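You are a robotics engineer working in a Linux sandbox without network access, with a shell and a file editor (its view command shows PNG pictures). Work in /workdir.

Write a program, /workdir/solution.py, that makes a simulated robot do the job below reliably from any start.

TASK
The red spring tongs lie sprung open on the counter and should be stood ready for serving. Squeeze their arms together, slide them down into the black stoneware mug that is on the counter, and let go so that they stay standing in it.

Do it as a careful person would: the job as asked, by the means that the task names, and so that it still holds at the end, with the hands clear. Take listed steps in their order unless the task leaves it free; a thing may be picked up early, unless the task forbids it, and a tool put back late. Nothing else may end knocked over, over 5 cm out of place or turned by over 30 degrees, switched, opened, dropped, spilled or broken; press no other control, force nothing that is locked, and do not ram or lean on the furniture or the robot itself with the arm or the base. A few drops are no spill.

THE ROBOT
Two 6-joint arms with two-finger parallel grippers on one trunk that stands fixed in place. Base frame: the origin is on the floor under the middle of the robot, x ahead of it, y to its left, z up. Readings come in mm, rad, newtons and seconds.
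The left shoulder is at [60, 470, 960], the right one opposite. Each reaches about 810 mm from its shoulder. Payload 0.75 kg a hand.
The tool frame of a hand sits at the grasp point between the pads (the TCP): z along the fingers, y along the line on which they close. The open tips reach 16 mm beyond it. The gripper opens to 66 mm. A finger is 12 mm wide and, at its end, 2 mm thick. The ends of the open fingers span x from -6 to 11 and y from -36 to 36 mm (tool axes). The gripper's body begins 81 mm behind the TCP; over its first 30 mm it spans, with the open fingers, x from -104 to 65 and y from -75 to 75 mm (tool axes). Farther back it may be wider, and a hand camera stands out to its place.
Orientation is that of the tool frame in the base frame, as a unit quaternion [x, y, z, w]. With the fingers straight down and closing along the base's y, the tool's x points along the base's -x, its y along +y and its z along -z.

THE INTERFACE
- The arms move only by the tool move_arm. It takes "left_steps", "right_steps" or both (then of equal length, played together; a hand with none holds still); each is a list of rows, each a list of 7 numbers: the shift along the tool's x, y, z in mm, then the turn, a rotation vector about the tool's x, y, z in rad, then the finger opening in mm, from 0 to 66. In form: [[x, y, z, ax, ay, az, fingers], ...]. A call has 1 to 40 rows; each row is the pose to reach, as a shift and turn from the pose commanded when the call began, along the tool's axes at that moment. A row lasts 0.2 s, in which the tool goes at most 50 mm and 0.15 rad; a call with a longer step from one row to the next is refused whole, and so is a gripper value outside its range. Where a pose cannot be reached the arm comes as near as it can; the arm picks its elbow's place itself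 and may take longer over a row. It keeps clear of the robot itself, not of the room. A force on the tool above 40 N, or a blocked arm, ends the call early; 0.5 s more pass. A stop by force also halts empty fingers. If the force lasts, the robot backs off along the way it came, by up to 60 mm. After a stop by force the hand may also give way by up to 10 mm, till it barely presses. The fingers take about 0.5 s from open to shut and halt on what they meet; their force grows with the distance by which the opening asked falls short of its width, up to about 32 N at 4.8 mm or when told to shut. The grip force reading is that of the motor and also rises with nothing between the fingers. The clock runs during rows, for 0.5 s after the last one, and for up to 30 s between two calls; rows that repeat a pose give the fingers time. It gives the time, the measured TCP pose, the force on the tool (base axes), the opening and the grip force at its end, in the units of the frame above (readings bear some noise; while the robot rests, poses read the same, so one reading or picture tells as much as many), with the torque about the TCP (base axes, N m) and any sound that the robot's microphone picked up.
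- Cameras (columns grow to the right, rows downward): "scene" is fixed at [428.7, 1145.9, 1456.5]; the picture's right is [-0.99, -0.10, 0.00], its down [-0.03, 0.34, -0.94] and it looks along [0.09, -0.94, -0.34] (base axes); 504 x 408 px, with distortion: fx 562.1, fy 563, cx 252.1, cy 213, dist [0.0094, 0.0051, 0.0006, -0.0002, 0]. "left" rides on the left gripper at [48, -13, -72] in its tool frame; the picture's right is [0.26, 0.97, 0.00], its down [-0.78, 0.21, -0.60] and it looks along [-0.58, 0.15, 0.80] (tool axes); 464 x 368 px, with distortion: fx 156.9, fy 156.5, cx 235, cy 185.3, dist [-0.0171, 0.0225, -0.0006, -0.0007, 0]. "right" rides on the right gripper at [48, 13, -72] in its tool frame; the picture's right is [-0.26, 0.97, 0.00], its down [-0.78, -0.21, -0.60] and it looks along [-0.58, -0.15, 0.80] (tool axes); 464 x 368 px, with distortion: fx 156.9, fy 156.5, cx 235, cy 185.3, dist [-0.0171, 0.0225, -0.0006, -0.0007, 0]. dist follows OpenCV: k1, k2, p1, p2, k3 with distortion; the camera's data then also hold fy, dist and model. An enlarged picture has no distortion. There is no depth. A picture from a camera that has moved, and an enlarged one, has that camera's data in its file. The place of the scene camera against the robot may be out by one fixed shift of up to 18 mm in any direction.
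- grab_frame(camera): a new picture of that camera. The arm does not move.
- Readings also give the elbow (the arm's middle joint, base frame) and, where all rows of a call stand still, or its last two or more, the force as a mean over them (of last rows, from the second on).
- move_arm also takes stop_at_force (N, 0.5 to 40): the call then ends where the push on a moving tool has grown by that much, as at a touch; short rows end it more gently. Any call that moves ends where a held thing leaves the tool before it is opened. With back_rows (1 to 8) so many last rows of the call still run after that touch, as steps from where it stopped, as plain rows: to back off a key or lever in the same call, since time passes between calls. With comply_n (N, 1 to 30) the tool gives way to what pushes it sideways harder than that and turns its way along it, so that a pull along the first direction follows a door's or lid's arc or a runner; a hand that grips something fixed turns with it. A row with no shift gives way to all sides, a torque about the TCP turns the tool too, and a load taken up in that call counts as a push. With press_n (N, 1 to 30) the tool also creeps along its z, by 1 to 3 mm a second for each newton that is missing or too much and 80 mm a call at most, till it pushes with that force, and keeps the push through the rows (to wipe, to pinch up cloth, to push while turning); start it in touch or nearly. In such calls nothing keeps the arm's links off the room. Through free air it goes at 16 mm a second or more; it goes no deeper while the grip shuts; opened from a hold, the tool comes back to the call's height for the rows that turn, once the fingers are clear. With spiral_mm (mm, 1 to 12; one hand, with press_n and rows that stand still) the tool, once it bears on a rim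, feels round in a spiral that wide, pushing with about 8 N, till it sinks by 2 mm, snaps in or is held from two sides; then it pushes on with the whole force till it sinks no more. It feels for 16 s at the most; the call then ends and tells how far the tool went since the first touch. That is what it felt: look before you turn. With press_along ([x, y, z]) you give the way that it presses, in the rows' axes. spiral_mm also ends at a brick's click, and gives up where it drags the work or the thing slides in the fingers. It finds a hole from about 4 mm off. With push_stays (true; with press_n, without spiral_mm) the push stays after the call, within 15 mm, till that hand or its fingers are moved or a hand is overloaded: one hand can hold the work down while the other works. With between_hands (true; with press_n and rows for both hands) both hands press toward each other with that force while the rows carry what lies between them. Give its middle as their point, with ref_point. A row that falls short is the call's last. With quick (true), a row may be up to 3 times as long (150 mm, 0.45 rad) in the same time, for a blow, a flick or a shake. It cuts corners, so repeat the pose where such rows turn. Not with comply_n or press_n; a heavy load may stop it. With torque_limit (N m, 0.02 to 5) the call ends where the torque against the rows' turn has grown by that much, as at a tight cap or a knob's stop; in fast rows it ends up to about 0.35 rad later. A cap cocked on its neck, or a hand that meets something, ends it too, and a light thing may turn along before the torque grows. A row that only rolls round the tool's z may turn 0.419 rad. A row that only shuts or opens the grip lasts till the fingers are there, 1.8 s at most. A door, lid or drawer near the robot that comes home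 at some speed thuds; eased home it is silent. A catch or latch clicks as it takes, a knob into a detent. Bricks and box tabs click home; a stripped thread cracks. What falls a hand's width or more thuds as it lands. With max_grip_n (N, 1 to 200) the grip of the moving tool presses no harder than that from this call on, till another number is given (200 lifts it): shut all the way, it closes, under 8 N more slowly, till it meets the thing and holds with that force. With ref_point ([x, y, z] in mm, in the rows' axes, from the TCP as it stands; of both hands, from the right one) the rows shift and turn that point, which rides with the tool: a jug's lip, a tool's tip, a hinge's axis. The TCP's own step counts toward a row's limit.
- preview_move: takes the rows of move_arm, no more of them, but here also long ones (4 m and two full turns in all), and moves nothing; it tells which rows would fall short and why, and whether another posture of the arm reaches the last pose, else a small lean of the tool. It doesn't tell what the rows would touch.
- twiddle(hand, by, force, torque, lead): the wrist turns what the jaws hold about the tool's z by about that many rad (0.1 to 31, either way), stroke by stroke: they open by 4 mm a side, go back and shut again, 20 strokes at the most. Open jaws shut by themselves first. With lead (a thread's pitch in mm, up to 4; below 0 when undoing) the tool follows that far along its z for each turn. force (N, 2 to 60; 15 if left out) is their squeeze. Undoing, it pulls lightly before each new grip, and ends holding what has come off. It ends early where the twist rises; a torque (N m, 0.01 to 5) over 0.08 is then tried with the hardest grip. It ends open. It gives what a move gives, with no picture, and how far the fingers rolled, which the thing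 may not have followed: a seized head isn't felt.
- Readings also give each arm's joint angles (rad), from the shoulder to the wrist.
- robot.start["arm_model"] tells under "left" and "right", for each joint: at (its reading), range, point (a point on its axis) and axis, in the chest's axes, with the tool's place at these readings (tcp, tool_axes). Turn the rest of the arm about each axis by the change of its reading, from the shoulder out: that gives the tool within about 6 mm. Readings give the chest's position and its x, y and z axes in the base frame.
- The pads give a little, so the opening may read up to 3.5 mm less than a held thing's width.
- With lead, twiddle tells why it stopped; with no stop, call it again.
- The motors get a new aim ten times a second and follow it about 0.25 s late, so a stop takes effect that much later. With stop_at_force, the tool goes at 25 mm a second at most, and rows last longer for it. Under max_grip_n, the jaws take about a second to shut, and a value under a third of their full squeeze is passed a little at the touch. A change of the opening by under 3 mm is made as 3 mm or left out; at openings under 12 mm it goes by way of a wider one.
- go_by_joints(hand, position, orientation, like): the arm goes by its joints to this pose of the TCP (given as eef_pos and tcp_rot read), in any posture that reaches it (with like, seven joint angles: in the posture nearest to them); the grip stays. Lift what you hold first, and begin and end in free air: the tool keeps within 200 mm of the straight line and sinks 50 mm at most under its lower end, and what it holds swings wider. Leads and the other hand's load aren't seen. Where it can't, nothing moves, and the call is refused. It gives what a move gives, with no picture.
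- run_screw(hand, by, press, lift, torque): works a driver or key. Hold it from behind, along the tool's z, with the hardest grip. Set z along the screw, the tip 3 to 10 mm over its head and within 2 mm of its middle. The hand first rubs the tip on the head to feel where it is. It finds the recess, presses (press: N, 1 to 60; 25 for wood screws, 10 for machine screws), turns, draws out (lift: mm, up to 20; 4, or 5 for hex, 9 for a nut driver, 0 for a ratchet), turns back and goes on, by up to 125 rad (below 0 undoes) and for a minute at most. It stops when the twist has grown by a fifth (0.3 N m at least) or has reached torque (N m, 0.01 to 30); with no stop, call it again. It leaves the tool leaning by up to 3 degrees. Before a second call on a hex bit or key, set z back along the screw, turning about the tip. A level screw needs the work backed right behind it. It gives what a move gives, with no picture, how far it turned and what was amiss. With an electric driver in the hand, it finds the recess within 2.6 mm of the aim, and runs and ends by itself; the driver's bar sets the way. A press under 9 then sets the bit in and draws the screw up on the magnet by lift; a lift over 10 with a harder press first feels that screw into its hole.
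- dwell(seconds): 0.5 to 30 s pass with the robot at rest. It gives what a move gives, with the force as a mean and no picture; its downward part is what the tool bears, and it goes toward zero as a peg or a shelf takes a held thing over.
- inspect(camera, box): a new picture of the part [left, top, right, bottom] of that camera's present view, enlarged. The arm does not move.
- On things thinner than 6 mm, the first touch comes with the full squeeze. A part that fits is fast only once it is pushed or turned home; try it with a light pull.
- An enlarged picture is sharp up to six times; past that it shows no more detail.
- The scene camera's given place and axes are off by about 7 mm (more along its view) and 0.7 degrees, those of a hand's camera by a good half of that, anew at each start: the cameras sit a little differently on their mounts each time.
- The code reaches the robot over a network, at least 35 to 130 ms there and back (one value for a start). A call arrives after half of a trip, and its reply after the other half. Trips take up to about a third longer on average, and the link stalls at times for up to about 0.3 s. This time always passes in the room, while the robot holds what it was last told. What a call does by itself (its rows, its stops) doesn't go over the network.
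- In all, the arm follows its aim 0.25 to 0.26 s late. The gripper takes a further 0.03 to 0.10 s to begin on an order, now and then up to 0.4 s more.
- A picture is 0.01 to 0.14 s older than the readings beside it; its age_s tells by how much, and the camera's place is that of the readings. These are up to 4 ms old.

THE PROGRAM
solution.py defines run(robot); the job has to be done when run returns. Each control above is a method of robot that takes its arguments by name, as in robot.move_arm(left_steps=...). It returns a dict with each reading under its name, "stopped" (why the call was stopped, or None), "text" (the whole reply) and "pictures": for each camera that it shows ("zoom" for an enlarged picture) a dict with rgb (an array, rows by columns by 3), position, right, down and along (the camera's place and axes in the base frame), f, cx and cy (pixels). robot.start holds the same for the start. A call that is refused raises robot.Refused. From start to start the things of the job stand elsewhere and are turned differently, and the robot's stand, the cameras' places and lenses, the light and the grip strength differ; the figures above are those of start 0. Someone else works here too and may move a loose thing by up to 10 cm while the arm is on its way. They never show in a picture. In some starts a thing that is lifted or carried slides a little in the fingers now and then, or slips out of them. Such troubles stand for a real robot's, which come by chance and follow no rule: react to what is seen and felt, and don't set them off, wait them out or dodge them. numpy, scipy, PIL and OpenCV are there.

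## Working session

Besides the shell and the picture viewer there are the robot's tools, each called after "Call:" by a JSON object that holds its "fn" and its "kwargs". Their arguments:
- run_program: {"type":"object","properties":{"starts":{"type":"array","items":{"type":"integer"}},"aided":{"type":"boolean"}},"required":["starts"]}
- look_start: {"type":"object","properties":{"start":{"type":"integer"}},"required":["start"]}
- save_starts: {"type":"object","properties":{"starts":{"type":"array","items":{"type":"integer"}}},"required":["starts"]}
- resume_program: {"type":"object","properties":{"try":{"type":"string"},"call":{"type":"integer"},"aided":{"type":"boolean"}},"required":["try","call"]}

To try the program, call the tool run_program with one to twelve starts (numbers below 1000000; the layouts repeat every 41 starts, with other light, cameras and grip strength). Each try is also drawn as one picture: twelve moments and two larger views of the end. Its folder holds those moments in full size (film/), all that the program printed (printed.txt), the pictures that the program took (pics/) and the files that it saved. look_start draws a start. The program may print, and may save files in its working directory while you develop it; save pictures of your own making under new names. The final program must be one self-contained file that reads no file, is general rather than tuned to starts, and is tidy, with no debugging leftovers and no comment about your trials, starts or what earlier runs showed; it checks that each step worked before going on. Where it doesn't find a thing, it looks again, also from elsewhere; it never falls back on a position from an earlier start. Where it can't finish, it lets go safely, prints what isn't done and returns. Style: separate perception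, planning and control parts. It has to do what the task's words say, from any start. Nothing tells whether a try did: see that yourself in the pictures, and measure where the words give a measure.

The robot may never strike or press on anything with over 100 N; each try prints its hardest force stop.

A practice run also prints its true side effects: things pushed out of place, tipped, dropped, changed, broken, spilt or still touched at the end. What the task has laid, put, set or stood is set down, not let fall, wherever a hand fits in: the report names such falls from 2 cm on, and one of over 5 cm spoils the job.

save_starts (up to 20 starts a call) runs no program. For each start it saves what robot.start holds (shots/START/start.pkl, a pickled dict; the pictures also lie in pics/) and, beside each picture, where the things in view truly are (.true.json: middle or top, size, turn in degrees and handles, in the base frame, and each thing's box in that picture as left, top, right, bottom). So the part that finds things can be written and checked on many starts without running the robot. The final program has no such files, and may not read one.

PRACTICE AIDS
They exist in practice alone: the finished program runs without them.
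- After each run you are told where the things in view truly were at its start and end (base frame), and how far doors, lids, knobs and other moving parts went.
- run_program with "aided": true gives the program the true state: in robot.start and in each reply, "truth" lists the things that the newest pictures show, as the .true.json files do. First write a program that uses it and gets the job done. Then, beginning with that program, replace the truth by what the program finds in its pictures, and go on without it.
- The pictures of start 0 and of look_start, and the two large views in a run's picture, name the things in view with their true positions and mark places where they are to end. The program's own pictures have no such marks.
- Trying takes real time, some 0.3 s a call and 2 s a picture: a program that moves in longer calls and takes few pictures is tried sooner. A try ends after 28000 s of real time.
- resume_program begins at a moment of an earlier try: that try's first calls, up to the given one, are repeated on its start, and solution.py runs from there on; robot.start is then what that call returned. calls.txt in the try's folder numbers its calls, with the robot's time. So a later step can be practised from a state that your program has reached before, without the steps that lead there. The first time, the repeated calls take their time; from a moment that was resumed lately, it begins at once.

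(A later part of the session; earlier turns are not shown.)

```bash
cd /workdir; cat src/c_plan.py
```

```text
# ======================================================================================
# Planning
# ======================================================================================

# Balls (x, y, z, radius) that cover the open hand, in the tool frame, and the squeezed tongs.
FINGER_BALLS = np.array([(2, side * y, z, r) for side in (-1, 1)
                         for y, z, r in ((35, 10, 7), (42, -15, 17), (48, -48, 26))], float)
BODY_BALLS = np.array([(0, 60, -97, 27), (0, -60, -97, 27), (0, 25, -100, 33), (0, -25, -100, 33),
                       (50, 0, -78, 20), (-93, 0, -124, 33), (-10, 0, -140, 40),
                       (-5, 0, -190, 42)], float)
HAND_BALLS = np.vstack([FINGER_BALLS, BODY_BALLS])
TONGS_BALLS = np.array([(x, 0, 0, 16) for x in np.linspace(-8, TONGS_LENGTH - 14, 8)])
HANDLE_REACH, HANDLE_TOP = 90.0, 80.0

# Free room: above what stands on the counter, before the things at its back, under the racks.
CLEAR_Z, BACK_X, RACK_X, RACK_Z, CEILING_Z = 1025.0, 735.0, 690.0, 1240.0, 1450.0
LAYING_X = (345.0, 610.0)

HOVER = 45.0
ENTRY_HEIGHT = MUG_HEIGHT + 40
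RELAY_COST = 7.0


def short_of(value, wanted, scale, least=-np.inf):
    """A cost that grows as a value falls below what is wanted, and is endless below `least`."""
    return np.where(value >= least, (np.maximum(wanted - value, 0) / scale) ** 2, np.inf)


class Kinematics:
    """An arm with a spherical wrist. Joints are signed as on the right arm; the wrist's bend
    is kept positive, so that each pose has one posture."""
    USED = [0, 1, 3, 4, 5, 6]

    def __init__(self, model, chest):
        points = np.array(model["point"], float)
        mirror = np.sign(model["axis"][0][2])
        upper, facing = points[3] - points[1], mirror * model["at"][0]
        self.shoulder = points[1] + chest
        self.upper = np.linalg.norm(upper)
        self.fore = np.linalg.norm(points[5] - points[3])
        self.hand = np.linalg.norm(model["tcp"] - points[5])
        self.crank = math.atan2(upper @ turn(2, facing)[:, 0], upper[2]) - model["at"][1]
        self.signs = np.array([mirror, 1, 1, mirror, 1, mirror])
        self.limits = np.array(model["range"], float)[self.USED]

    def joints(self, angles):
        return np.array(angles, float)[self.USED] * self.signs

    def chain(self, q):
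        """Elbow, wrist and tool pose."""
        waist = turn(2, q[..., 0])
        elbow = self.shoulder + self.upper * (waist @ turn(1, q[..., 1] + self.crank))[..., 2]
        forearm = waist @ turn(1, q[..., 1] + q[..., 2])
        wrist = elbow + self.fore * forearm[..., 2]
        axes = forearm @ turn(2, q[..., 3]) @ turn(1, q[..., 4]) @ turn(2, q[..., 5])
        return elbow, wrist, Pose(wrist + self.hand * axes[..., 2], axes)

    def forward(self, q):
        return self.chain(q)[2]

    def inverse(self, pose):
        """Joints for tool poses; out of reach, the elbow comes out straight."""
        wrist = pose.p - self.hand * pose.R[..., 2] - self.shoulder
        bend = np.arccos(np.clip(((wrist ** 2).sum(-1) - self.upper ** 2 - self.fore ** 2)
                                 / (2 * self.upper * self.fore), -1, 1))
        lean = (np.arctan2(np.hypot(wrist[..., 0], wrist[..., 1]), wrist[..., 2])
                - np.arctan2(self.fore * np.sin(bend), self.upper + self.fore * np.cos(bend)))
        waist = np.arctan2(wrist[..., 1], wrist[..., 0])
        rest = np.swapaxes(turn(2, waist) @ turn(1, lean + bend), -1, -2) @ pose.R
        return np.stack([waist, lean - self.crank, bend + self.crank,
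                         np.arctan2(rest[..., 1, 2], rest[..., 0, 2]),
                         np.arccos(np.clip(rest[..., 2, 2], -1, 1)),
                         np.arctan2(rest[..., 2, 1], -rest[..., 2, 0])], -1)

    def spare(self, q):
        """How far the joints are from their limits, and the elbow and wrist from straight."""
        return (np.minimum(q - self.limits[:, 0], self.limits[:, 1] - q).min(-1),
                q[..., 2] - self.crank, q[..., 4])

    def strain(self, q):
        limit, elbow, wrist = self.spare(q)
        return (short_of(limit, 0.3, 0.12, 0.06) + short_of(elbow, 0.85, 0.2, 0.36)
                + short_of(wrist, 0.65, 0.18, 0.28))

    def possible(self, q):
        limit, elbow, wrist = self.spare(q)
        return bool(np.all((limit > 0.01) & (elbow > 0.15) & (wrist > 0.1)))

    def balls(self, q, held=None):
        """Centres and radii of balls round the hand, the forearm and any tongs that it holds."""
        elbow, wrist, tool = self.chain(q)
        share = np.linspace(0, 0.8, 5)[:, None]
        centres = [tool.place(HAND_BALLS[:, :3]),
                   elbow[..., None, :] * (1 - share) + wrist[..., None, :] * share]
        radii = [HAND_BALLS[:, 3], np.full(5, 38.0)]
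        if held is not None:
            centres.append((tool @ held).place(TONGS_BALLS[:, :3]))
            radii.append(TONGS_BALLS[:, 3])
        return np.concatenate(centres, -2), np.concatenate(radii)


def cylinder_gap(centres, radii, foot, radius, height):
    aside = np.linalg.norm((centres - foot)[..., :2], axis=-1) - radius
    above = centres[..., 2] - foot[2] - height
    return (np.hypot(np.maximum(aside, 0), np.maximum(above, 0))
            + np.minimum(np.maximum(aside, above), 0) - radii).min(-1)


def mug_cost(centres, radii, mug, wanted):
    """Cost of coming near the mug's body, or near wherever its handle may point."""
    return (short_of(cylinder_gap(centres, radii, mug, MUG_RADIUS, MUG_HEIGHT), wanted, wanted / 2, 4)
            + short_of(cylinder_gap(centres, radii, mug, HANDLE_REACH, HANDLE_TOP), wanted / 2, 12))


def room_gaps(centres, radii):
    """Least distances of balls to the things on the counter, and to those behind and overhead."""
    x, z = centres[..., 0] + radii, centres[..., 2]
    behind = np.minimum(BACK_X - x, np.maximum(RACK_X - x, RACK_Z - z - radii))
    return (z - radii - CLEAR_Z).min(-1), np.minimum(behind, CEILING_Z - z - radii).min(-1)


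def ball_gap(centres, radii, others):
    """Least distance between two groups of balls; the first may be a whole array of groups."""
    squares = ((centres ** 2).sum(-1)[..., None] - 2 * centres @ others[0].T + (others[0] ** 2).sum(-1))
    return ((np.sqrt(np.maximum(squares, 0)) - others[1]).min(-1) - radii).min(-1)


@dataclass(frozen=True)
class Grasp:
    """A hold across both arms, `station` mm from the pivot. The fingers are pitched towards the
    tips and rolled about the tongs; a flipped hand has its camera on the tips' side."""
    station: float
    pitch: float
    roll: float
    flip: float

    def __getitem__(self, index):
        return Grasp(self.station[index], self.pitch[index], self.roll[index], self.flip[index])

    def tool(self):
        """The tool's pose in the frame of the lying tongs, its tips just off the counter."""
        axes = turn(0, self.roll) @ turn(1, math.pi - self.pitch) @ turn(2, self.flip)
        tips = [(x, y, 16) for x in (-6, 11) for y in (-34, 34)]
        lowest = (tips @ axes[..., 2, :, None])[..., 0].min(-1)
        height = 3 - TONGS_HALF_HEIGHT - lowest
        return Pose(np.stack([self.station - height * np.tan(self.pitch),
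                              -height * np.tan(self.roll), height], -1), axes)

    def held(self):
        """The tongs' pose in the tool frame once the pads have squared them up."""
        tool = self.tool()
        squared = replace(self, roll=0 * self.roll).tool()
        return Pose(tool.p * (1, 0, 1), squared.R).inverse()

    def cost(self):
        body = self.held().inverse().place(BODY_BALLS[:, :3])
        over_tongs = (body[..., 2] - BODY_BALLS[:, 3] - TONGS_HALF_HEIGHT).min(-1)
        return (((self.station - 110) / 16) ** 2 + (self.pitch / (30 * DEG)) ** 2
                + (self.roll / (7 * DEG)) ** 2 + short_of(over_tongs, 25, 9, 6))


@dataclass(frozen=True)
class Plan:
    """Which hand takes the tongs and how, and whether it is to pass them on."""
    hand: str
    grasp: Grasp
    relay: bool


def backed_off(tool, distance):
    return tool.shifted(-tool.R[..., 2] * distance)


def upright(mug, bearing, lean, height):
    """Tongs with their tips `height` above the mug's foot, for a hand that points along
    `bearing`; a positive lean tips their top away from that hand."""
    axes = turn(2, bearing) @ turn(1, math.pi / 2 + lean) @ turn(0, math.pi)
    centring = turn(2, bearing)[..., 0] * (-0.35 * MUG_HEIGHT * np.tan(lean))[..., None]
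    return Pose(mug + UP * height + centring - axes[..., 0] * TONGS_LENGTH, axes)


class Planner:
    """Chooses grasps, laying spots, viewpoints and ways by their cost."""

    def __init__(self, arms):
        self.arms = arms
        self.grasps = Grasp(*grid([65.0, 95.0, 110.0, 125.0, 140.0], np.arange(-45, 46, 5) * DEG,
                                  np.array([-22, -14, -7, 0, 7, 14, 22]) * DEG, [0, math.pi]))
        self.grasps = self.grasps[np.isfinite(self.grasps.cost())]

    def counter_cost(self, hand, tool, mug):
        """Cost of bringing the hand down to these tool poses at the counter."""
        arm = self.arms[hand]
        low, high = arm.inverse(tool), arm.inverse(backed_off(tool, HOVER))
        jump = np.where(np.abs(low - high).max(-1) < 0.8, 0, np.inf)
        return (np.maximum(arm.strain(low), arm.strain(high)) + jump
                + mug_cost(tool.place(HAND_BALLS[:, :3]), HAND_BALLS[:, 3], mug, 30))

    def insertion(self, hand, held, mug, bearings=np.arange(-150, 151, 6) * DEG):
        """Least cost, bearing and lean of standing the tongs in the mug, for each hold."""
        arm = self.arms[hand]
        bearing, lean = grid(bearings, np.arange(-16, 9, 4) * DEG)
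        tool = held.inverse() if held.p.ndim == 1 else held.inverse()[:, None]
        high = arm.inverse(upright(mug, bearing, lean, ENTRY_HEIGHT) @ tool)
        bottom = upright(mug, bearing, lean, MUG_FLOOR) @ tool
        low = arm.inverse(bottom)
        leaving = arm.inverse(backed_off(bottom, 70))
        jump = np.maximum(np.abs(low - high), np.abs(low - leaving)).max(-1)
        body = bottom.place(BODY_BALLS[:, :3])
        cost = (np.maximum(arm.strain(high), arm.strain(low)) + 0.3 * arm.strain(leaving)
                + short_of(-jump, -0.5, 0.3, -1.1) + ((lean - 4 * DEG) / (10 * DEG)) ** 2
                + mug_cost(body, BODY_BALLS[:, 3], mug, 20)
                + short_of((body[..., 2] - BODY_BALLS[:, 3]).min(-1), COUNTER_Z + 40, 15, COUNTER_Z + 15)
                + short_of(room_gaps(body, BODY_BALLS[:, 3])[1], 0, 15))
        best = cost.argmin(-1)
        return cost.min(-1), bearing[best], lean[best]

    def finishing_costs(self, hand, mug):
        """The insertion's cost for each grasp; the roll makes no difference to it."""
        kinds = np.c_[self.grasps.station, self.grasps.pitch, self.grasps.flip]
        kinds, index = np.unique(kinds, axis=0, return_inverse=True)
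        held = Grasp(kinds[:, 0], kinds[:, 1], np.zeros(len(kinds)), kinds[:, 2]).held()
        return self.insertion(hand, held, mug)[0][index.ravel()]

    def spots(self, mug, xs, ys, step):
        """Free places to lay the tongs, and their costs."""
        spots = lying(*grid(xs, ys, np.arange(0, 360, step) * DEG))
        corners = spots.place([(x, side * (ARM_ROOT + x * SPREAD_OPEN), 0)
                               for x in np.linspace(-10, TONGS_LENGTH, 6) for side in (-1, 1)])
        cost = (short_of(corners[..., 0].min(-1), LAYING_X[0] + 25, 20, LAYING_X[0])
                + short_of(-corners[..., 0].max(-1), 25 - LAYING_X[1], 20, -LAYING_X[1])
                + short_of(cylinder_gap(corners, 0, mug, HANDLE_REACH, HANDLE_TOP), 50, 20, 20))
        return spots[np.isfinite(cost)], cost[np.isfinite(cost)]

    def free_spots(self, mug):
        return self.spots(mug, np.arange(380, 561, 30.0), np.arange(-240, 361, 30.0), 15)

    def relay_spots(self, taker, mug):
        """Places between the arms, each with the cost for `taker` to finish the job from there."""
        spots, cost = self.spots(mug, np.arange(380, 561, 20.0), np.arange(-180, 181, 20.0), 15)
        finish = self.finishing_costs(taker, mug) + self.grasps.cost()
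        good = np.argsort(np.where(self.grasps.roll == 0, finish, np.inf))[:50]
        good = good[np.isfinite(finish[good])]
        if not len(good) or not len(cost):
            return spots[:0], cost[:0]
        taking = self.counter_cost(taker, spots[:, None] @ self.grasps[good].tool(), mug)
        cost = cost + (1.5 * taking + finish[good]).min(1)
        return spots[np.isfinite(cost)], cost[np.isfinite(cost)]

    def laying(self, hand, grasp, spots, spot_costs, mug):
        """Cost, spot and tool pose of the best way to lay down the tongs held in this grasp."""
        if not len(spot_costs):
            return np.inf, None, None
        rolls = np.array([-7, 0, 7]) * DEG
        tilted = Pose(UP * np.abs(np.sin(rolls))[:, None] * 34, turn(0, rolls))
        tools = spots[:, None] @ (tilted @ replace(grasp, roll=0.0).tool())
        cost = self.counter_cost(hand, tools, mug) + spot_costs[:, None] + (rolls / (6 * DEG)) ** 2
        best = np.unravel_index(cost.argmin(), cost.shape)
        return cost[best], spots[best[0]], tools[best]

    def plan(self, tongs, mug, joints):
        """The cheapest way to get the lying tongs into the mug from these joints, or None."""
        options = []
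        for hand, arm in self.arms.items():
            tools = tongs @ self.grasps.tool()
            taking = (self.counter_cost(hand, tools, mug) + self.grasps.cost()
                      + np.abs(arm.inverse(tools) - joints[hand]).max(-1))
            if not np.isfinite(taking).any():
                continue
            direct = taking + self.finishing_costs(hand, mug)
            options.append((direct.min(), Plan(hand, self.grasps[direct.argmin()], False)))
            if direct.min() < taking.min() + RELAY_COST:
                continue
            spots, spot_costs = self.relay_spots(other_hand(hand), mug)
            for i in np.argsort(taking)[:24]:
                passing = self.laying(hand, self.grasps[i], spots, spot_costs, mug)[0]
                options.append((taking[i] + passing + RELAY_COST, Plan(hand, self.grasps[i], True)))
        options = [option for option in options if np.isfinite(option[0])]
        return min(options, key=lambda option: option[0])[1] if options else None

    def lifted(self, hand, tool, rise, mug, held=None):
        """The tool lifted by about `rise`, and drawn in as far as the arm's reach asks."""
        arm = self.arms[hand]
        up, back = grid(rise * np.array([1, 0.8, 0.6, 0.4, 0.1]), [0, 20, 45, 75])
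        shifts = up[:, None] * UP + back[:, None] * unit((arm.shoulder - tool.p) * (1, 1, 0))
        q = arm.inverse(tool.shifted(shifts[:, None] * np.linspace(0, 1, 4)[:, None]))
        jump = np.abs(np.diff(q, axis=1)).max((1, 2))
        gap = cylinder_gap(*arm.balls(q[:, 1:], held), mug, HANDLE_REACH, MUG_HEIGHT).min(1)
        cost = (np.minimum(arm.strain(q[:, -1]), 100) + short_of(-jump, -0.15, 0.1)
                + short_of(up, rise, 15) + back / 25 + short_of(gap, 10, 10))
        return tool.shifted(shifts[cost.argmin()])

    def leaving(self, hand, tool, mug):
        """Where to draw the open hand back to, in the plane in which the tongs can lean."""
        arm = self.arms[hand]
        back = unit(np.cross(UP, tool.R[:, 1]))
        back *= -np.sign(back @ tool.R[:, 2])
        slope, length = grid(np.arange(10, 81, 10) * DEG, np.arange(60, 221, 20.0))
        shifts = length[:, None] * (np.cos(slope)[:, None] * back + np.sin(slope)[:, None] * UP)
        q = arm.inverse(tool.shifted(shifts[:, None] * np.linspace(0, 1, 7)[:, None]))
        jump = np.abs(np.diff(q, axis=1)).max((1, 2))
        centres, radii = arm.balls(q[:, -1])
        cost = (np.minimum(arm.strain(q[:, 1:]).max(1), 100) + short_of(-jump, -0.2, 0.1)
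                + short_of(ball_gap(centres, radii, standing_room(mug)), 10, 8)
                + short_of(room_gaps(centres, radii)[1], 0, 15) + length / 100
                + ((slope - 25 * DEG) / (30 * DEG)) ** 2)
        return tool.shifted(shifts[cost.argmin()])

    def viewpoint(self, hand, target, distance, slope, bearings, others, unlike=None):
        """Joints that show the target clear of the fingers and of `others`, or None.

        The camera looks down by about `slope`, along one of the bearings if it can, and across
        the direction `unlike` if one is given."""
        arm = self.arms[hand]
        bearing, dip, far = grid(np.arange(-180, 180, 6) * DEG, slope + np.arange(-12, 25, 12) * DEG,
                                 distance * np.array([0.85, 1, 1.2, 1.45, 1.75]))
        sight = turn(2, bearing) @ turn(1, math.pi / 2 + dip)
        axes = sight @ turn(1, 14 * DEG) @ turn(0, -6 * DEG * arm.signs[0])
        line = sight[..., 2] * far[:, None]
        q = arm.inverse(Pose(target - line - axes @ HAND_CAMERA, axes))
        centres, radii = arm.balls(q)
        low, behind = room_gaps(centres, radii)
        swing = np.abs(wrapped(bearing[:, None] - bearings)).min(1)
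        in_sight = target - line[:, None] * np.linspace(0.3, 1, 8)[:, None]
        cost = (arm.strain(q) + (swing / (30 * DEG)) ** 2 + ((dip - slope) / (14 * DEG)) ** 2
                + 6 * np.abs(far / distance - 1) + short_of(low, 30, 15, 0) + short_of(behind, 30, 15, 0)
                + short_of(ball_gap(centres, radii, others), 80, 20, 35)
                + short_of(ball_gap(in_sight, np.zeros(8), others), 30, 12))
        if unlike is not None:
            cost += short_of(np.linalg.norm(np.cross(sight[..., 2], unlike), axis=1), 0.65, 0.08, 0.25)
        return q[cost.argmin()] if np.isfinite(cost.min()) else None

    def parking(self, hand, camera):
        """Joints that fold the arm back from the counter, out of the fixed camera's sight."""
        arm = self.arms[hand]
        outward, reach = grid(np.array([-15, 0, 20, 45]) * DEG, [240.0, 300.0])
        waist = turn(2, -arm.signs[0] * outward)
        q = arm.inverse(Pose(arm.shoulder + waist[..., 0] * reach[:, None] + 220 * UP,
                             waist @ turn(1, 160 * DEG)))
        share = np.linspace(0, 1, 20)[:, None]
        sight = camera + share * (np.r_[np.mean(SEARCH_X), 0, COUNTER_Z] - camera)
        gap = ball_gap(*arm.balls(q), (sight, 45 + 200 * share[:, 0]))
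        return q[(short_of(gap, 60, 40) + np.abs(outward) + reach / 300).argmin()]

    def way_cost(self, hand, ways, held, mug, others):
        arm = self.arms[hand]
        centres, radii = arm.balls(ways, held)
        low, behind = room_gaps(centres, radii)
        limit, elbow, wrist = arm.spare(ways)
        tool = arm.forward(ways)
        cost = (short_of(low, 10, 15) + short_of(low, COUNTER_Z + 40 - CLEAR_Z, 3) + short_of(behind, 10, 10)
                + short_of(ball_gap(centres, radii, others), 60, 8)
                + short_of(limit, 0.1, 0.01) + short_of(elbow, 0.5, 0.05) + short_of(wrist, 0.35, 0.03)
                + short_of(np.linalg.norm((tool.p - arm.shoulder)[..., :2], axis=-1), 230, 15))
        if mug is not None:
            cost += short_of(cylinder_gap(centres, radii, mug, HANDLE_REACH, MUG_HEIGHT), 30, 5)
        if held is not None:
            cost += short_of(tool.p[..., 0], LAYING_X[0] + 90, 30)
        length = np.linalg.norm(np.diff(tool.p, axis=1), axis=-1).sum(1)
        return cost.mean(1) + length / 300 + 5 * (np.diff(ways, axis=1) ** 2).sum((1, 2))

    def way(self, hand, start, goal, held, mug, others):
        """Joint waypoints from start to goal, bent by a random search to keep clear of things."""
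        t = np.linspace(0, 1, 25)[:, None]
        shapes = np.hstack([np.sin(k * math.pi * t) for k in (1, 2, 3)])
        straight = start + (goal - start) * t
        bend = np.zeros((3, 6))
        scatter = np.outer([1, 0.5, 0.25], [0.2, 0.25, 0.3, 0.3, 0.25, 0.3])
        random = np.random.default_rng(0)
        for _ in range(12):
            bends = np.concatenate([[bend], bend + scatter * random.normal(size=(120, 3, 6))])
            order = self.way_cost(hand, straight + shapes @ bends, held, mug, others).argsort()
            bend, scatter = bends[order[:14]].mean(0), 0.3 * scatter + 0.7 * bends[order[:14]].std(0)
        return straight + shapes @ bends[order[0]]


def standing_room(mug):
    """Balls round all the room that tongs standing in the mug may take."""
    heights = np.array([90, 140, 190, 230.0])
    return mug + heights[:, None] * UP, 18 + heights * 0.42


def joined(*groups):
    """Several groups of balls as one."""
    return tuple(np.concatenate(parts) for parts in zip(*groups))


def other_hand(hand):
    return "right" if hand == "left" else "left"
```

```bash
cd /workdir; cat src/d_control.py src/e_job.py
```

```text
# ======================================================================================
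# Control
# ======================================================================================

HANDS = ("left", "right")
OPEN = 66.0
SQUEEZED = (6.0, 22.0)
# A joint trails its command by its play, and hangs below it by its sag.
PLAY = np.array([3, 15, 7, 3.5, 4.5, 3]) * 1e-3
SAG = np.array([0, 20, 9, 0, 1, 0]) * 1e-3


class Setback(Exception):
    """A step did not work out; the job goes on from a fresh look."""


class Rig:
    """The robot with its latest readings, its arms and its cameras."""

    def __init__(self, robot):
        self.robot, self.reading = robot, robot.start
        self.arms = {hand: Arm(self, hand, robot.start["arm_model"][hand]) for hand in HANDS}
        self.cameras = {name: Camera(picture) for name, picture in robot.start["pictures"].items()}
        for hand, arm in self.arms.items():
            self.cameras[hand] = self.cameras[hand].moved(arm.tool.inverse())

    def move(self, hand, rows):
        """Play rows; gives the reason if they were stopped."""
        try:
            self.reading = self.robot.move_arm(**{hand + "_steps": rows})
        except self.robot.Refused as refusal:
            raise Setback(f"a move was refused ({refusal})") from refusal
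        return self.reading["stopped"]

    def look(self, name, around=None, margin=0.0):
        """A new picture; given points, an enlarged one of them and `margin` mm round them."""
        camera, fingers = self.cameras[name], []
        if name in self.arms:
            camera, fingers = camera.moved(self.arms[name].tool), self.arms[name].fingers()
        box = None if around is None else camera.box(np.asarray(around), margin)
        if box is None:
            return View(self.robot.grab_frame(camera=name)["pictures"][name], fingers)
        return View(self.robot.inspect(camera=name, box=box)["pictures"]["zoom"], fingers)


class Arm:
    """Moves one arm along paths of joints, leading each joint by its play and sag."""

    def __init__(self, rig, hand, model):
        self.rig, self.hand = rig, hand
        self.kinematics = Kinematics(model, np.array(rig.reading["chest position"], float))
        self.lead = np.zeros(6)
        self.opening = OPEN
        self.held = None

    @property
    def joints(self):
        return self.kinematics.joints(self.rig.reading[self.hand + "_joint angles"])

    @property
    def tool(self):
        return Pose(np.array(self.rig.reading[self.hand + "_eef_pos"], float),
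                    Rotation.from_quat(self.rig.reading[self.hand + "_tcp_rot"]).as_matrix())

    @property
    def gap(self):
        return self.rig.reading[self.hand + "_finger_gap"]

    @property
    def squeezing(self):
        return SQUEEZED[0] < self.gap < SQUEEZED[1]

    def fingers(self):
        return [self.tool.place((FINGER + (0, self.gap / 2, 0)) * (1, side, 1)) for side in (-1, 1)]

    def balls(self):
        return self.kinematics.balls(self.joints, self.held)

    def follow(self, path, pace=25.0):
        """Go through joint waypoints at `pace` mm a row. Friction alone can cause a force stop,
        so the first one is answered by going on more slowly."""
        for pace in (pace, pace / 2):
            stopped = self._play(path, pace)
            if self.held is not None and not self.squeezing:
                raise Setback("the tongs slipped out of the fingers")
            if not stopped:
                return
            path = path[np.abs(path - self.joints).max(1).argmin():]
        raise Setback(f"the {self.hand} arm was stopped ({stopped})")

    def line(self, goal, pace=25.0, within=None):
        """Go straight to a tool pose; given `within`, make up once for a miss beyond it."""
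        start = self.tool
        spin = rotation_vector(start.R.T @ goal.R)
        count = int(max(np.linalg.norm(goal.p - start.p) / 10, np.linalg.norm(spin) / 0.05)) + 1
        share = np.linspace(0, 1, count + 1)[1:, None]
        path = self.kinematics.inverse(Pose(start.p + share * (goal.p - start.p),
                                            start.R @ rotation(share * spin)))
        if np.abs(np.diff(np.vstack([self.joints, path]), axis=0)).max() > 1:
            raise Setback(f"the {self.hand} arm has no straight way there")
        self.follow(path, pace)
        if within is not None and np.linalg.norm(self.tool.p - goal.p) > within:
            self.line(goal, pace)

    def grip(self, opening, rows):
        """Open or shut the fingers evenly over so many rows, and give them time to get there."""
        openings = [*np.linspace(self.gap, opening, rows + 1)[1:], opening, opening, opening]
        self.opening = opening
        self.rig.move(self.hand, [[0.0] * 6 + [float(np.clip(o, 0, OPEN))] for o in openings])

    def _commands(self, path):
        """The joints to command now and all along a path, in fine steps."""
        corners = np.vstack([self.joints, path])
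        commands = [corners[0] + self.lead - SAG]
        for a, b in zip(corners, corners[1:]):
            count = int(np.abs(b - a).max() / 0.01) + 1
            for i in range(1, count + 1):
                self.lead = np.clip(self.lead + 3 * (b - a) / count, -PLAY, PLAY)
                commands.append(a + (b - a) * i / count + self.lead - SAG)
        return np.array(commands)

    def _play(self, path, pace):
        commands = self._commands(path)
        poses = self.kinematics.forward(commands)
        steps = poses[:-1].inverse() @ poses[1:]
        rows = np.maximum(np.linalg.norm(steps.p, axis=1), 330 * np.linalg.norm(
            rotation_vector(steps.R), axis=1)) / pace
        rows = np.r_[0, np.cumsum(rows + 1e-6)]
        marks = np.r_[np.linspace(0, rows[-1], math.ceil(rows[-1]) + 1), rows[-1], rows[-1]]
        poses = self.kinematics.forward(np.stack([np.interp(marks, rows, c) for c in commands.T], 1))
        for first in range(0, len(marks) - 1, 40):
            steps = poses[first].inverse() @ poses[first + 1:first + 41]
            stopped = self.rig.move(self.hand, np.c_[
                steps.p, rotation_vector(steps.R), np.full(len(steps.p), self.opening)].tolist())
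            if stopped:
                return stopped
        return None
# ======================================================================================
# The job
# ======================================================================================

ROUNDS = 8
SURVEY = ((520, 170), (520, -120), (520, 380), (520, -330), (700, 50))


class Unfinished(Exception):
    """The job cannot be done."""


def on_counter(mug):
    return np.r_[mug.p[:2], COUNTER_Z]


def ends_of(tongs):
    return tongs.place([(-20, 0, 0), (TONGS_LENGTH, 0, 0)])


class Job:
    def __init__(self, robot):
        self.rig = Rig(robot)
        self.arms = self.rig.arms
        self.planner = Planner({hand: arm.kinematics for hand, arm in self.arms.items()})
        self.mug = None
        self.grasp = None
        self.in_mug = False

    def do(self):
        for _ in range(ROUNDS):
            try:
                if self.round():
                    return
            except Setback as setback:
                print(f"Starting over: {setback}.")
                self.recover()
        raise Unfinished("no attempt succeeded")

    def round(self):
        """Take the tongs and either pass them on or stand them in the mug; True when they stand."""
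        self.locate_mug()
        if self.in_mug and self.stands():
            return True
        self.in_mug = False
        plan = self.pick(self.locate_tongs())
        arm = self.arms[plan.hand]
        if plan.relay:
            self.lay_down(arm)
            return False
        self.stand(arm)
        return self.stands()

    # ---- Getting about

    def obstacles(self, arm):
        groups = [self.arms[other_hand(arm.hand)].balls(), ([self.rig.cameras["scene"].eye], [30.0])]
        return joined(*groups, standing_room(self.mug)) if self.in_mug else joined(*groups)

    def travel(self, arm, joints):
        if np.abs(joints - arm.joints).max() > 0.05:
            arm.follow(self.planner.way(arm.hand, arm.joints, joints, arm.held, self.mug,
                                        self.obstacles(arm)))

    def travel_over(self, arm, tool):
        """Travel to well above a tool pose at the counter."""
        above = self.planner.lifted(arm.hand, backed_off(tool, HOVER), 75, self.mug, arm.held)
        self.travel(arm, arm.kinematics.inverse(above))

    def rise(self, arm):
        if arm.tool.p[2] < CLEAR_Z:
            arm.line(self.planner.lifted(arm.hand, arm.tool, COUNTER_Z + 125 - arm.tool.p[2],
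                                         self.mug, arm.held))

    def park(self, arm):
        self.travel(arm, self.planner.parking(arm.hand, self.rig.cameras["scene"].eye))

    def aim(self, arm, target, distance, slope, bearings=None, unlike=None):
        """Turn a hand's camera on a target; False if the arm has no place to do so from."""
        if bearings is None:
            towards = target - arm.kinematics.shoulder
            bearings = np.array([math.atan2(towards[1], towards[0])])
        joints = self.planner.viewpoint(arm.hand, target, distance, slope, bearings,
                                        self.obstacles(arm), unlike)
        if joints is not None:
            self.travel(arm, joints)
        return joints is not None

    # ---- Finding things

    def cameras(self, hint=None):
        """Camera after camera to look with: first from where they are, then from elsewhere."""
        yield from ("scene", *HANDS)
        for x, y in SURVEY if hint is None else (hint[:2], *SURVEY):
            for hand in HANDS if y > 0 else HANDS[::-1]:
                arm = self.arms[hand]
                if arm.held is None:
                    if self.arms[other_hand(hand)].held is None:
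                        self.park(self.arms[other_hand(hand)])
                    if self.aim(arm, np.array([x, y, COUNTER_Z + 40]), 350, 50 * DEG):
                        yield from (hand, "scene")
                        break

    def locate_mug(self):
        for name in self.cameras(self.mug):
            seen = find_mug(self.rig.look(name))
            if seen.match > MUG_HINT:
                seen = find_mug(self.rig.look(name, [seen.pose.p + UP * 45], 110), seen.pose.p, 50)
            if seen.match > MUG_SURE:
                self.mug = on_counter(seen.pose)
                return
        raise Unfinished("the mug was not found")

    def locate_tongs(self):
        for name in self.cameras():
            seen = find_lying_tongs(self.rig.look(name))
            if seen.match > TONGS_HINT:
                seen = find_lying_tongs(self.rig.look(name, ends_of(seen.pose), 70))
            if seen.match > TONGS_SURE:
                return lying(*seen.pose.along(TONGS_LENGTH / 2)[:2], heading_of(seen.pose))
        raise Unfinished("the tongs were not found lying on the counter")

    def stands(self):
        """Whether a camera shows the tongs standing in the mug."""
        around = self.mug + np.outer([0, TONGS_LENGTH], UP)
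        for name in islice(self.cameras(self.mug), 5):
            view = self.rig.look(name, around, 100)
            mug = find_mug(view, self.mug, 70)
            if mug.match > MUG_HINT and find_standing_tongs(view, mug.pose).match > TONGS_SURE:
                return True
        return False

    # ---- Taking the tongs and laying them down

    def plan(self, tongs):
        plan = self.planner.plan(tongs, self.mug, {hand: arm.joints for hand, arm in self.arms.items()})
        if plan is None:
            raise Unfinished("no arm reaches both the tongs and the mug")
        return plan

    def approach(self, tongs):
        """Bring a hand over the tongs until its own camera's view bears out the plan."""
        plan = self.plan(tongs)
        for _ in range(4):
            arm = self.arms[plan.hand]
            self.park(self.arms[other_hand(plan.hand)])
            aimed = tongs @ plan.grasp.tool()
            self.travel_over(arm, aimed)
            seen = find_lying_tongs(self.rig.look(plan.hand))
            if seen.match < TONGS_SURE:
                raise Setback("the tongs were not under the hand")
            tongs, plan = seen.pose, self.plan(seen.pose)
            change = aimed.inverse() @ tongs @ plan.grasp.tool()
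            if (plan.hand == arm.hand and np.linalg.norm(change.p) < 40
                    and np.linalg.norm(rotation_vector(change.R)) < 20 * DEG):
                return plan, tongs
        raise Setback("no steady view of the tongs")

    def pick(self, tongs):
        """Lower the open fingers round both arms, looking on the way, then squeeze and lift."""
        plan, tongs = self.approach(tongs)
        arm, heights = self.arms[plan.hand], [HOVER, 20, 0]
        for _ in range(8):
            arm.line(backed_off(tongs @ plan.grasp.tool(), heights[0]), pace=15)
            seen = track_lying_tongs(self.rig.look(plan.hand), tongs, 20)
            if seen.match < TONGS_SURE:
                raise Setback("the tongs moved away from under the hand")
            tongs = seen.pose
            miss = np.abs((tongs.inverse() @ arm.tool).p - backed_off(plan.grasp.tool(), heights[0]).p)
            if (miss < (15, 6, 5 + heights[0] / 4)).all():
                heights.pop(0)
            if not heights:
                break
        else:
            raise Setback("the fingers did not settle round the tongs")
        arm.grip(0, rows=5)
        if not arm.squeezing:
            raise Setback("the fingers did not close on both arms of the tongs")
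        self.grasp, arm.held = plan.grasp, plan.grasp.held()
        self.rise(arm)
        return plan

    def lay_down(self, arm):
        """Lay the tongs where the other hand can take them, or else on any free spot."""
        self.park(self.arms[other_hand(arm.hand)])
        for spots, costs in (self.planner.relay_spots(other_hand(arm.hand), self.mug),
                             self.planner.free_spots(self.mug)):
            cost, _, tool = self.planner.laying(arm.hand, self.grasp, spots, costs, self.mug)
            if np.isfinite(cost):
                break
        else:
            raise Unfinished("there is no free spot to lay the tongs down")
        self.travel_over(arm, tool)
        arm.line(backed_off(tool, HOVER))
        arm.line(tool.shifted(-4 * UP), pace=10, within=4)
        self.let_go(arm)
        arm.line(backed_off(arm.tool, HOVER))
        self.rise(arm)
        self.park(arm)

    def let_go(self, arm):
        arm.held = None
        arm.grip(OPEN, rows=10)
        if arm.gap < OPEN - 6:
            arm.grip(OPEN, rows=1)

    # ---- Standing them in the mug

    def stand(self, arm):
        """Lower the squeezed tongs onto the mug's floor, let go and draw the hand back."""
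        watcher = self.arms[other_hand(arm.hand)]
        for _ in range(4):
            bearing, lean = self.hold_over_mug(arm, watcher)
            first = self.size_up(arm, watcher, bearing)
            if first is not None and self.lower(arm, watcher, bearing, first):
                self.let_go(arm)
                self.in_mug = True
                arm.line(self.planner.leaving(arm.hand, arm.tool, self.mug), pace=15)
                return
            self.draw_out(arm)
            self.locate_mug()
        raise Setback("the tips could not be brought into the mug")

    def hold_over_mug(self, arm, watcher):
        cost, bearing, lean = self.planner.insertion(arm.hand, arm.held, self.mug)
        if not np.isfinite(cost):
            raise Setback("this hand does not reach the mug")
        self.park(watcher)
        entry = upright(self.mug, bearing, lean, ENTRY_HEIGHT)
        self.travel(arm, arm.kinematics.inverse(entry @ arm.held.inverse()))
        return bearing, lean

    def glimpse(self, arm, camera):
        tongs = arm.tool @ arm.held
        view = self.rig.look(camera, [self.mug + UP * 10, tongs.along(30)], 85)
        return glimpse_held_tongs(view, self.mug, tongs)

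    def correct_hold(self, arm, glimpses, doubt):
        """Take all that is off between readings, tongs and mug up into the hold."""
        tongs = corrected((arm.tool @ arm.held).shifted(-self.mug), doubt, glimpses)
        arm.held = arm.tool.inverse() @ tongs.shifted(self.mug)

    def size_up(self, arm, watcher, bearing):
        """See the tongs against the mug from two sides; the watcher ends at the better one."""
        target, sides = self.mug + UP * 150, bearing + np.array([-90, 90]) * DEG
        self.aim(watcher, target, 320, 32 * DEG, sides)
        first, post = self.glimpse(arm, watcher.hand), watcher.joints
        if first is None:
            return None
        second = None
        if self.aim(watcher, target, 320, 32 * DEG, sides, unit(UP * 150 - first.eye)):
            second = self.glimpse(arm, watcher.hand)
            self.travel(watcher, post)
        second = second or self.glimpse(arm, "scene")
        self.correct_hold(arm, [first, second] if second else [first], (30, 30, 12))
        return first

    def lower(self, arm, watcher, bearing, first):
        """Go down step by step while the tips stay over the mug's middle and the mug stays put."""
        cost, bearing, lean = self.planner.insertion(arm.hand, arm.held, self.mug,
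                                                     bearing + np.arange(-12, 13, 6) * DEG)
        if not np.isfinite(cost):
            return False
        heights = [ENTRY_HEIGHT, MUG_HEIGHT + 12, MUG_HEIGHT - 20, 30]
        for _ in range(9):
            goal = upright(self.mug, bearing, lean, heights[0])
            arm.line(goal @ arm.held.inverse(), pace=12)
            glimpse = self.glimpse(arm, watcher.hand)
            if glimpse is None or np.linalg.norm(glimpse.mug.p - first.mug.p) > 20:
                return False
            self.correct_hold(arm, [glimpse], (5, 5, 4))
            miss = (arm.tool @ arm.held).along(TONGS_LENGTH) - goal.along(TONGS_LENGTH)
            if np.linalg.norm(miss[:2]) < 10:
                heights.pop(0)
            if not heights:
                arm.line(upright(self.mug, bearing, lean, MUG_FLOOR - 2) @ arm.held.inverse(),
                         pace=8, within=4)
                return True
        return False

    def draw_out(self, arm):
        """Lift upright tongs until their tips are well above the mug's rim."""
        rise = self.mug[2] + ENTRY_HEIGHT - (arm.tool @ arm.held).along(TONGS_LENGTH)[2]
        if rise > 10:
            arm.line(arm.tool.shifted(rise * UP), pace=15)

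    # ---- Getting out of trouble

    def recover(self):
        """Get the tongs back on the counter and both hands clear."""
        for arm in self.arms.values():
            if arm.held is not None and arm.squeezing:
                self.lay_down(arm)
            else:
                if arm.opening < OPEN:
                    self.let_go(arm)
                self.rise(arm)
        for arm in self.arms.values():
            self.park(arm)


def run(robot):
    job = Job(robot)
    try:
        job.do()
        for arm in job.arms.values():
            job.park(arm)
        print("Done: the tongs stand in the mug.")
    except (Unfinished, Setback) as reason:
        print(f"Not done: the tongs do not stand in the mug, because {reason}.")
```

```bash
cd /workdir/dev; cat footer.py show.py tr.py t_plan.py t_scene.py; ls ../runs; ls ../runs/010_start5 ; nproc; free -g
```

```text
# ---------------- dev only ----------------
import pickle, time, traceback
_LOG=[]; _EV=[]
class _Proxy:
    def __init__(s,r): s._r=r; s.start=r.start; s.Refused=r.Refused; _LOG.append(('start',{},r.start))
    def __getattr__(s,n):
        def f(**k):
            o=getattr(s._r,n)(**k); _LOG.append((n,k,o))
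            if o.get('stopped'): _say('STOP',o['stopped'][:150])
            return o
        return f
def _say(*a): _EV.append(' '.join([f'[{len(_LOG)-1}]']+[str(x) for x in a]))
def _truth():
    T={}
    for n,k,o in _LOG:
        for t in o.get('truth',[]) or []: T[t['name']]=t
    return T
def _wrap(name):
    fn=globals()[name]
    def g(view,*a):
        t0=time.process_time(); r=fn(view,*a); T=_truth(); e=''
        _LOG[-1][2].setdefault('fits',[]).append((name,[(x.p,x.R) if isinstance(x,Pose) else x for x in a],None if r.pose is None else (r.pose.p,r.pose.R),r.match,r.spread))
        if r.pose is not None:
            if 'mug' in name:
                e=f'{r.pose.p.round()} lean {np.round(r.pose.R[:2,2]/DEG)}'
                if 'fat mug' in T: e+=f" err {(r.pose.p-T['fat mug']['top']+[0,0,4]).round()}"
            else:
                e=f'{r.pose.along(93.5).round()} dir {r.pose.R[:,0].round(2)} sp {r.spread:.3f}'
                if 'handles' in T.get('tongs',{}): e+=f" err {(r.pose.along(93.5)-T['tongs']['handles'][0]).round()}"
        _say(name,_LOG[-1][1].get('camera'),_LOG[-1][0][:4],f'{r.match:.2f}',e,f'{time.process_time()-t0:.1f}s')
        return r
    globals()[name]=g
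for _n in ('find_mug','find_lying_tongs','track_lying_tongs','track_held_tongs','find_standing_tongs'): _wrap(_n)
def _wrapm(cls,name,fmt):
    fn=getattr(cls,name)
    def g(s,*a,**k):
        r=fn(s,*a,**k); _say(name,fmt(s,r,*a,**k)); return r
    setattr(cls,name,g)
_wrapm(Job,'plan',lambda s,p,*a:f'{p.hand} s{p.grasp.station:.0f} p{p.grasp.pitch/DEG:.0f} r{p.grasp.roll/DEG:.0f} f{p.grasp.flip/3:.0f} relay {p.relay}')
_wrapm(Arm,'follow',lambda s,r,path,*a,**k:f"{s.hand} {s.tool.p.round()} err {(s.tool.p-s.kinematics.forward(path[-1]).p).round(1)} q {s.joints.round(1)} F{np.linalg.norm(s.rig.reading[s.hand+'_force']):.0f} gap {s.gap} t{s.rig.reading['clock']}")
_wrapm(Arm,'grip',lambda s,r,*a,**k:f"{s.hand} gap {s.gap} {s.rig.reading[s.hand+'_gripper_force']}")
def _true_tips():
    T=_truth()
    if 'tongs' not in T or 'fat mug' not in T: return ''
    t=T['tongs']; h=np.array(t['handles'][0]); c=np.array(t['centre'],float); y=np.radians(t['yaw']); a=np.radians(t['tilt'])
    tips=h+166.5*np.array([np.cos(y)*abs(np.cos(a)),np.sin(y)*abs(np.cos(a)),-np.sin(a)])
    return f"true {(tips-T['fat mug']['top']+[0,0,4]).round()} tilt {t['tilt']} foot {t['foot_top_z'][0]-920}"
_wrapm(Job,'correct_hold',lambda s,h,arm,g,*a,**k:f"tips {((arm.tool@arm.held).along(260)-s.mug).round()} dir {(arm.tool@arm.held).R[:2,0].round(2)} from {[x.tongs.along(260).round().tolist() for x in g]} {_true_tips()}")
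_wrapm(Job,'lower',lambda s,r,arm,*a,**k:f"{r} tips {((arm.tool@arm.held).along(260)-s.mug).round()}")
_run=run
def run(robot):
    try: _run(_Proxy(robot))
    except Exception: _say(traceback.format_exc()); print(traceback.format_exc()[-600:])
    finally:
        open('events.txt','w').write('\n'.join(_EV)+'\n')
        pickle.dump(_LOG,open('log.pkl','wb'))
from t_scene import *
def load(run):
    import glob
    return pickle.load(open(glob.glob(f'../runs/{run}*')[0]+'/log.pkl','rb'))
def view_at(L,i):
    n,k,o=L[i]; cam=k['camera']; pic=list(o['pictures'].values())[0] if n=='inspect' else o['pictures'][cam]
    r=[x[2] for x in L[:i+1] if 'left_eef_pos' in x[2]][-1]; f=[]
    if cam!='scene':
        t=Pose(np.array(r[cam+'_eef_pos']),Rotation.from_quat(r[cam+'_tcp_rot']).as_matrix())
        f=[t.place((FINGER+(0,r[cam+'_finger_gap']/2,0))*(1,s,1)) for s in (-1,1)]
    return View(pic,f)
def drawn(L,i,k=1):
    v=view_at(L,i); tg=mg=None; txt=f'{i} {L[i][1]["camera"]}'
    for name,a,p,match,sp in L[i][2].get('fits',[]):
        s=Sighting(None if p is None else Pose(*p),match,sp); txt+=f' {name.split("_")[1][:4]} {match:.2f}'
        if 'mug' in name: mg=s
        else: tg=s
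    im=draw(v,tg,mg,k); cv2.putText(im,txt,(5,15),0,0.5,(0,255,0),1); return im
if __name__=='__main__':
    ims=[]; k=int(sys.argv[1]); n=int(sys.argv[2])
    for a in sys.argv[3:]:
        run,idx=a.split(':'); L=load(run)
        for i in idx.split(','): ims.append(drawn(L,int(i),k))
    sheet(ims,'../m.png',n,(464*k,374*k))
from show import *
L=load(sys.argv[1]); a,b=int(sys.argv[2]),int(sys.argv[3])
for i,(n,k,o) in enumerate(L):
    if a<=i<=b:
        t={x['name']:x for x in o.get('truth',[]) or []}.get('tongs')
        print(i,n,k.get('camera',''),[ (o[h+'_finger_gap'],o[h+'_gripper_force']) for h in HANDS] if n=='move_arm' else '', {x:t[x] for x in ('handles','yaw','tilt','foot_top_z')} if t else '', [k for k in o if 'sound' in k or 'heard' in k])
from t_scene import *
def stats(P,h,w,held,m,others):
    c,r=P.arms[h].balls(w,held); lo,be=room_gaps(c,r)
    return f"[low{lo.min():.0f} beh{be.min():.0f} oth{ball_gap(c,r,others).min():.0f} mug{cylinder_gap(c,r,m,90,92).min():.0f} x{P.arms[h].forward(w).p[:,0].min():.0f} z{P.arms[h].forward(w).p[:,2].max():.0f}]"
for i in (map(int,sys.argv[1:]) if len(sys.argv)>1 else range(31)):
    s=pickle.load(open(f'../shots/{i}/start.pkl','rb'))
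    tg,m=truth_of(sum([json.load(open(f'../shots/{i}/pics/000_{c}.true.json'))['things'] for c in ('scene','left','right')],[]))
    P=Planner({h:Kinematics(s['arm_model'][h],np.array(s['chest position'])) for h in HANDS})
    out=f'{i} '; t0=time.time()
    for leg in range(3):
        J={h:P.parking(h) for h in HANDS}
        p=P.plan(tg,m,J)
        if p is None: out+='NONE'; break
        g=p.grasp; h=p.hand; o=other_hand(h); A=P.arms[h]; others=P.arms[o].balls(J[o]); tool=tg@g.tool()
        out+=f'| {h[0]} s{g.station:.0f} p{g.pitch/DEG:.0f} r{g.roll/DEG:.0f} f{g.flip/3:.0f} '
        ab=P.lifted(h,backed_off(tool,HOVER),75,m); w=P.way(h,J[h],A.inverse(ab),None,m,others); #out+=stats(P,h,w,None,m,others)
        up=P.lifted(h,tool,105,m,g.held()); out+=f'up{(up.p-tool.p).round()}'
        if not p.relay:
            c,b,l=P.insertion(h,g.held(),m)
            q=A.inverse(upright(m,b,l,ENTRY_HEIGHT)@g.held().inverse())
            w=P.way(h,A.inverse(up),q,g.held(),m,others); out+=stats(P,h,w,g.held(),m,others)
            out+=f' INS c{c:.1f} b{b/DEG:.0f} l{l/DEG:.0f}'
            v=P.viewpoint(o,m+UP*150,320,32*DEG,b+np.array([-90,90])*DEG,A.balls(q,g.held()))
            if v is None: out+=' NOVIEW'; break
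            d=m+UP*150-P.arms[o].forward(v).place([HAND_CAMERA])[0]
            out+=f' view d{np.linalg.norm(d):.0f} rel{wrapped(math.atan2(d[1],d[0])-b)/DEG:.0f}'
            bt=upright(m,b,l,4)@g.held().inverse(); lv=P.leaving(h,bt,m)
            out+=f' leave{(lv.p-bt.p).round()} gap{ball_gap(*A.balls(A.inverse(lv)),standing_room(m)):.0f} st{A.strain(A.inverse(lv)):.0f}'
            break
        c,tg,tool=P.laying(h,g,*P.relay_spots(o,m),m)
        w=P.way(h,A.inverse(up),A.inverse(P.lifted(h,backed_off(tool,HOVER),75,m,g.held())),g.held(),m,others); out+=stats(P,h,w,g.held(),m,others)
    print(out,f'{time.time()-t0:.1f}s')
import sys,pickle,json,time
exec(open('prog.py').read())
def truth_of(T):
    T={t['name']:t for t in T}; m=tg=None
    if 'fat mug' in T: m=np.array(T['fat mug']['top'])-[0,0,4]
    elif 'stoneware mug' in T:
        y=np.radians(T['stoneware mug']['yaw']); m=np.array(T['stoneware mug']['centre'])-17*np.array([np.cos(y),np.sin(y),0]); m[2]=920
    if 'tongs' in T and 'handles' in T['tongs']:
        t=T['tongs']; R=turn(2,np.radians(t['yaw'])); tg=Pose(np.array(t['handles'][0])-R[:,0]*93.5,R)
    return tg,m
def draw(v,tg=None,mg=None,k=1):
    im=cv2.resize(np.clip(v.rgb[:,:,::-1],0,255).astype(np.uint8),None,fx=k,fy=k,interpolation=cv2.INTER_CUBIC)
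    c=cv2.resize(v.clear,None,fx=k,fy=k)>0.5; im[cv2.morphologyEx(c.astype(np.uint8),cv2.MORPH_GRADIENT,np.ones((2,2)))>0]=(255,128,0)
    def dots(P,col):
        for u in v.project(P):
            if abs(u).max()<3000: cv2.circle(im,(int((u[0]+.5)*k),int((u[1]+.5)*k)),0,col,-1)
    if tg is not None and tg.pose is not None:
        pl,_,_=TongsModel(tg.pose,tg.spread).outline(v,np.zeros(7)); dots(pl(np.zeros(7)),(0,255,0))
    if mg is not None and mg.pose is not None:
        P,_=MugModel.contour(mg.pose.inverse().place([v.eye]),48); dots(mg.pose.place(P[0]),(0,255,255))
    return im
def sheet(ims,name,n=4,size=(504,408)):
    ims=[cv2.resize(i,size) if i.shape[:2]!=size[::-1] else i for i in ims]
    while len(ims)%n: ims.append(ims[0]*0)
    cv2.imwrite(name,np.vstack([np.hstack(ims[k:k+n]) for k in range(0,len(ims),n)]))
if __name__=='__main__':
    ims=[]
    for i in range(31):
        s=pickle.load(open(f'../shots/{i}/start.pkl','rb'))
        tg,m=truth_of(sum([json.load(open(f'../shots/{i}/pics/000_{c}.true.json'))['things'] for c in ('scene','left','right')],[]))
        v=View(s['pictures']['scene']); t0=time.time(); a=find_lying_tongs(v); t1=time.time(); b=find_mug(v); t2=time.time()
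        ta='none' if a.pose is None else f"{a.match:.2f} {np.round(a.pose.along(130)-tg.along(130))} {wrapped(heading_of(a.pose)-heading_of(tg))/DEG:.0f} sp {a.spread:.3f}"
        tb='none' if b.pose is None else f"{b.match:.2f} {np.round(b.pose.p-m)} dark {mouth_darkness(v,b.pose.p[None])[0]:.2f}"
        print(i,'tongs',ta,'| mug',tb,f'{t1-t0:.1f} {t2-t1:.1f}')
        ims.append(draw(v,a,b))
    for k in range(3): sheet(ims[k*12:k*12+12],f'../sheet{k}.png')
002_start1
004_start4
005_start4
006_start10
006_start4
007_start4
008_start23
009_start3
009_start4
009_start7
010_start0
010_start1
010_start2
010_start5
010_start6
010_start8
calls.txt
events.txt
film
film.png
log.pkl
pics
printed.txt
solution.py
2
               total        used        free      shared  buff/cache   available
Mem:               3           0           3           0           0           3
Swap:              0           0           0
```

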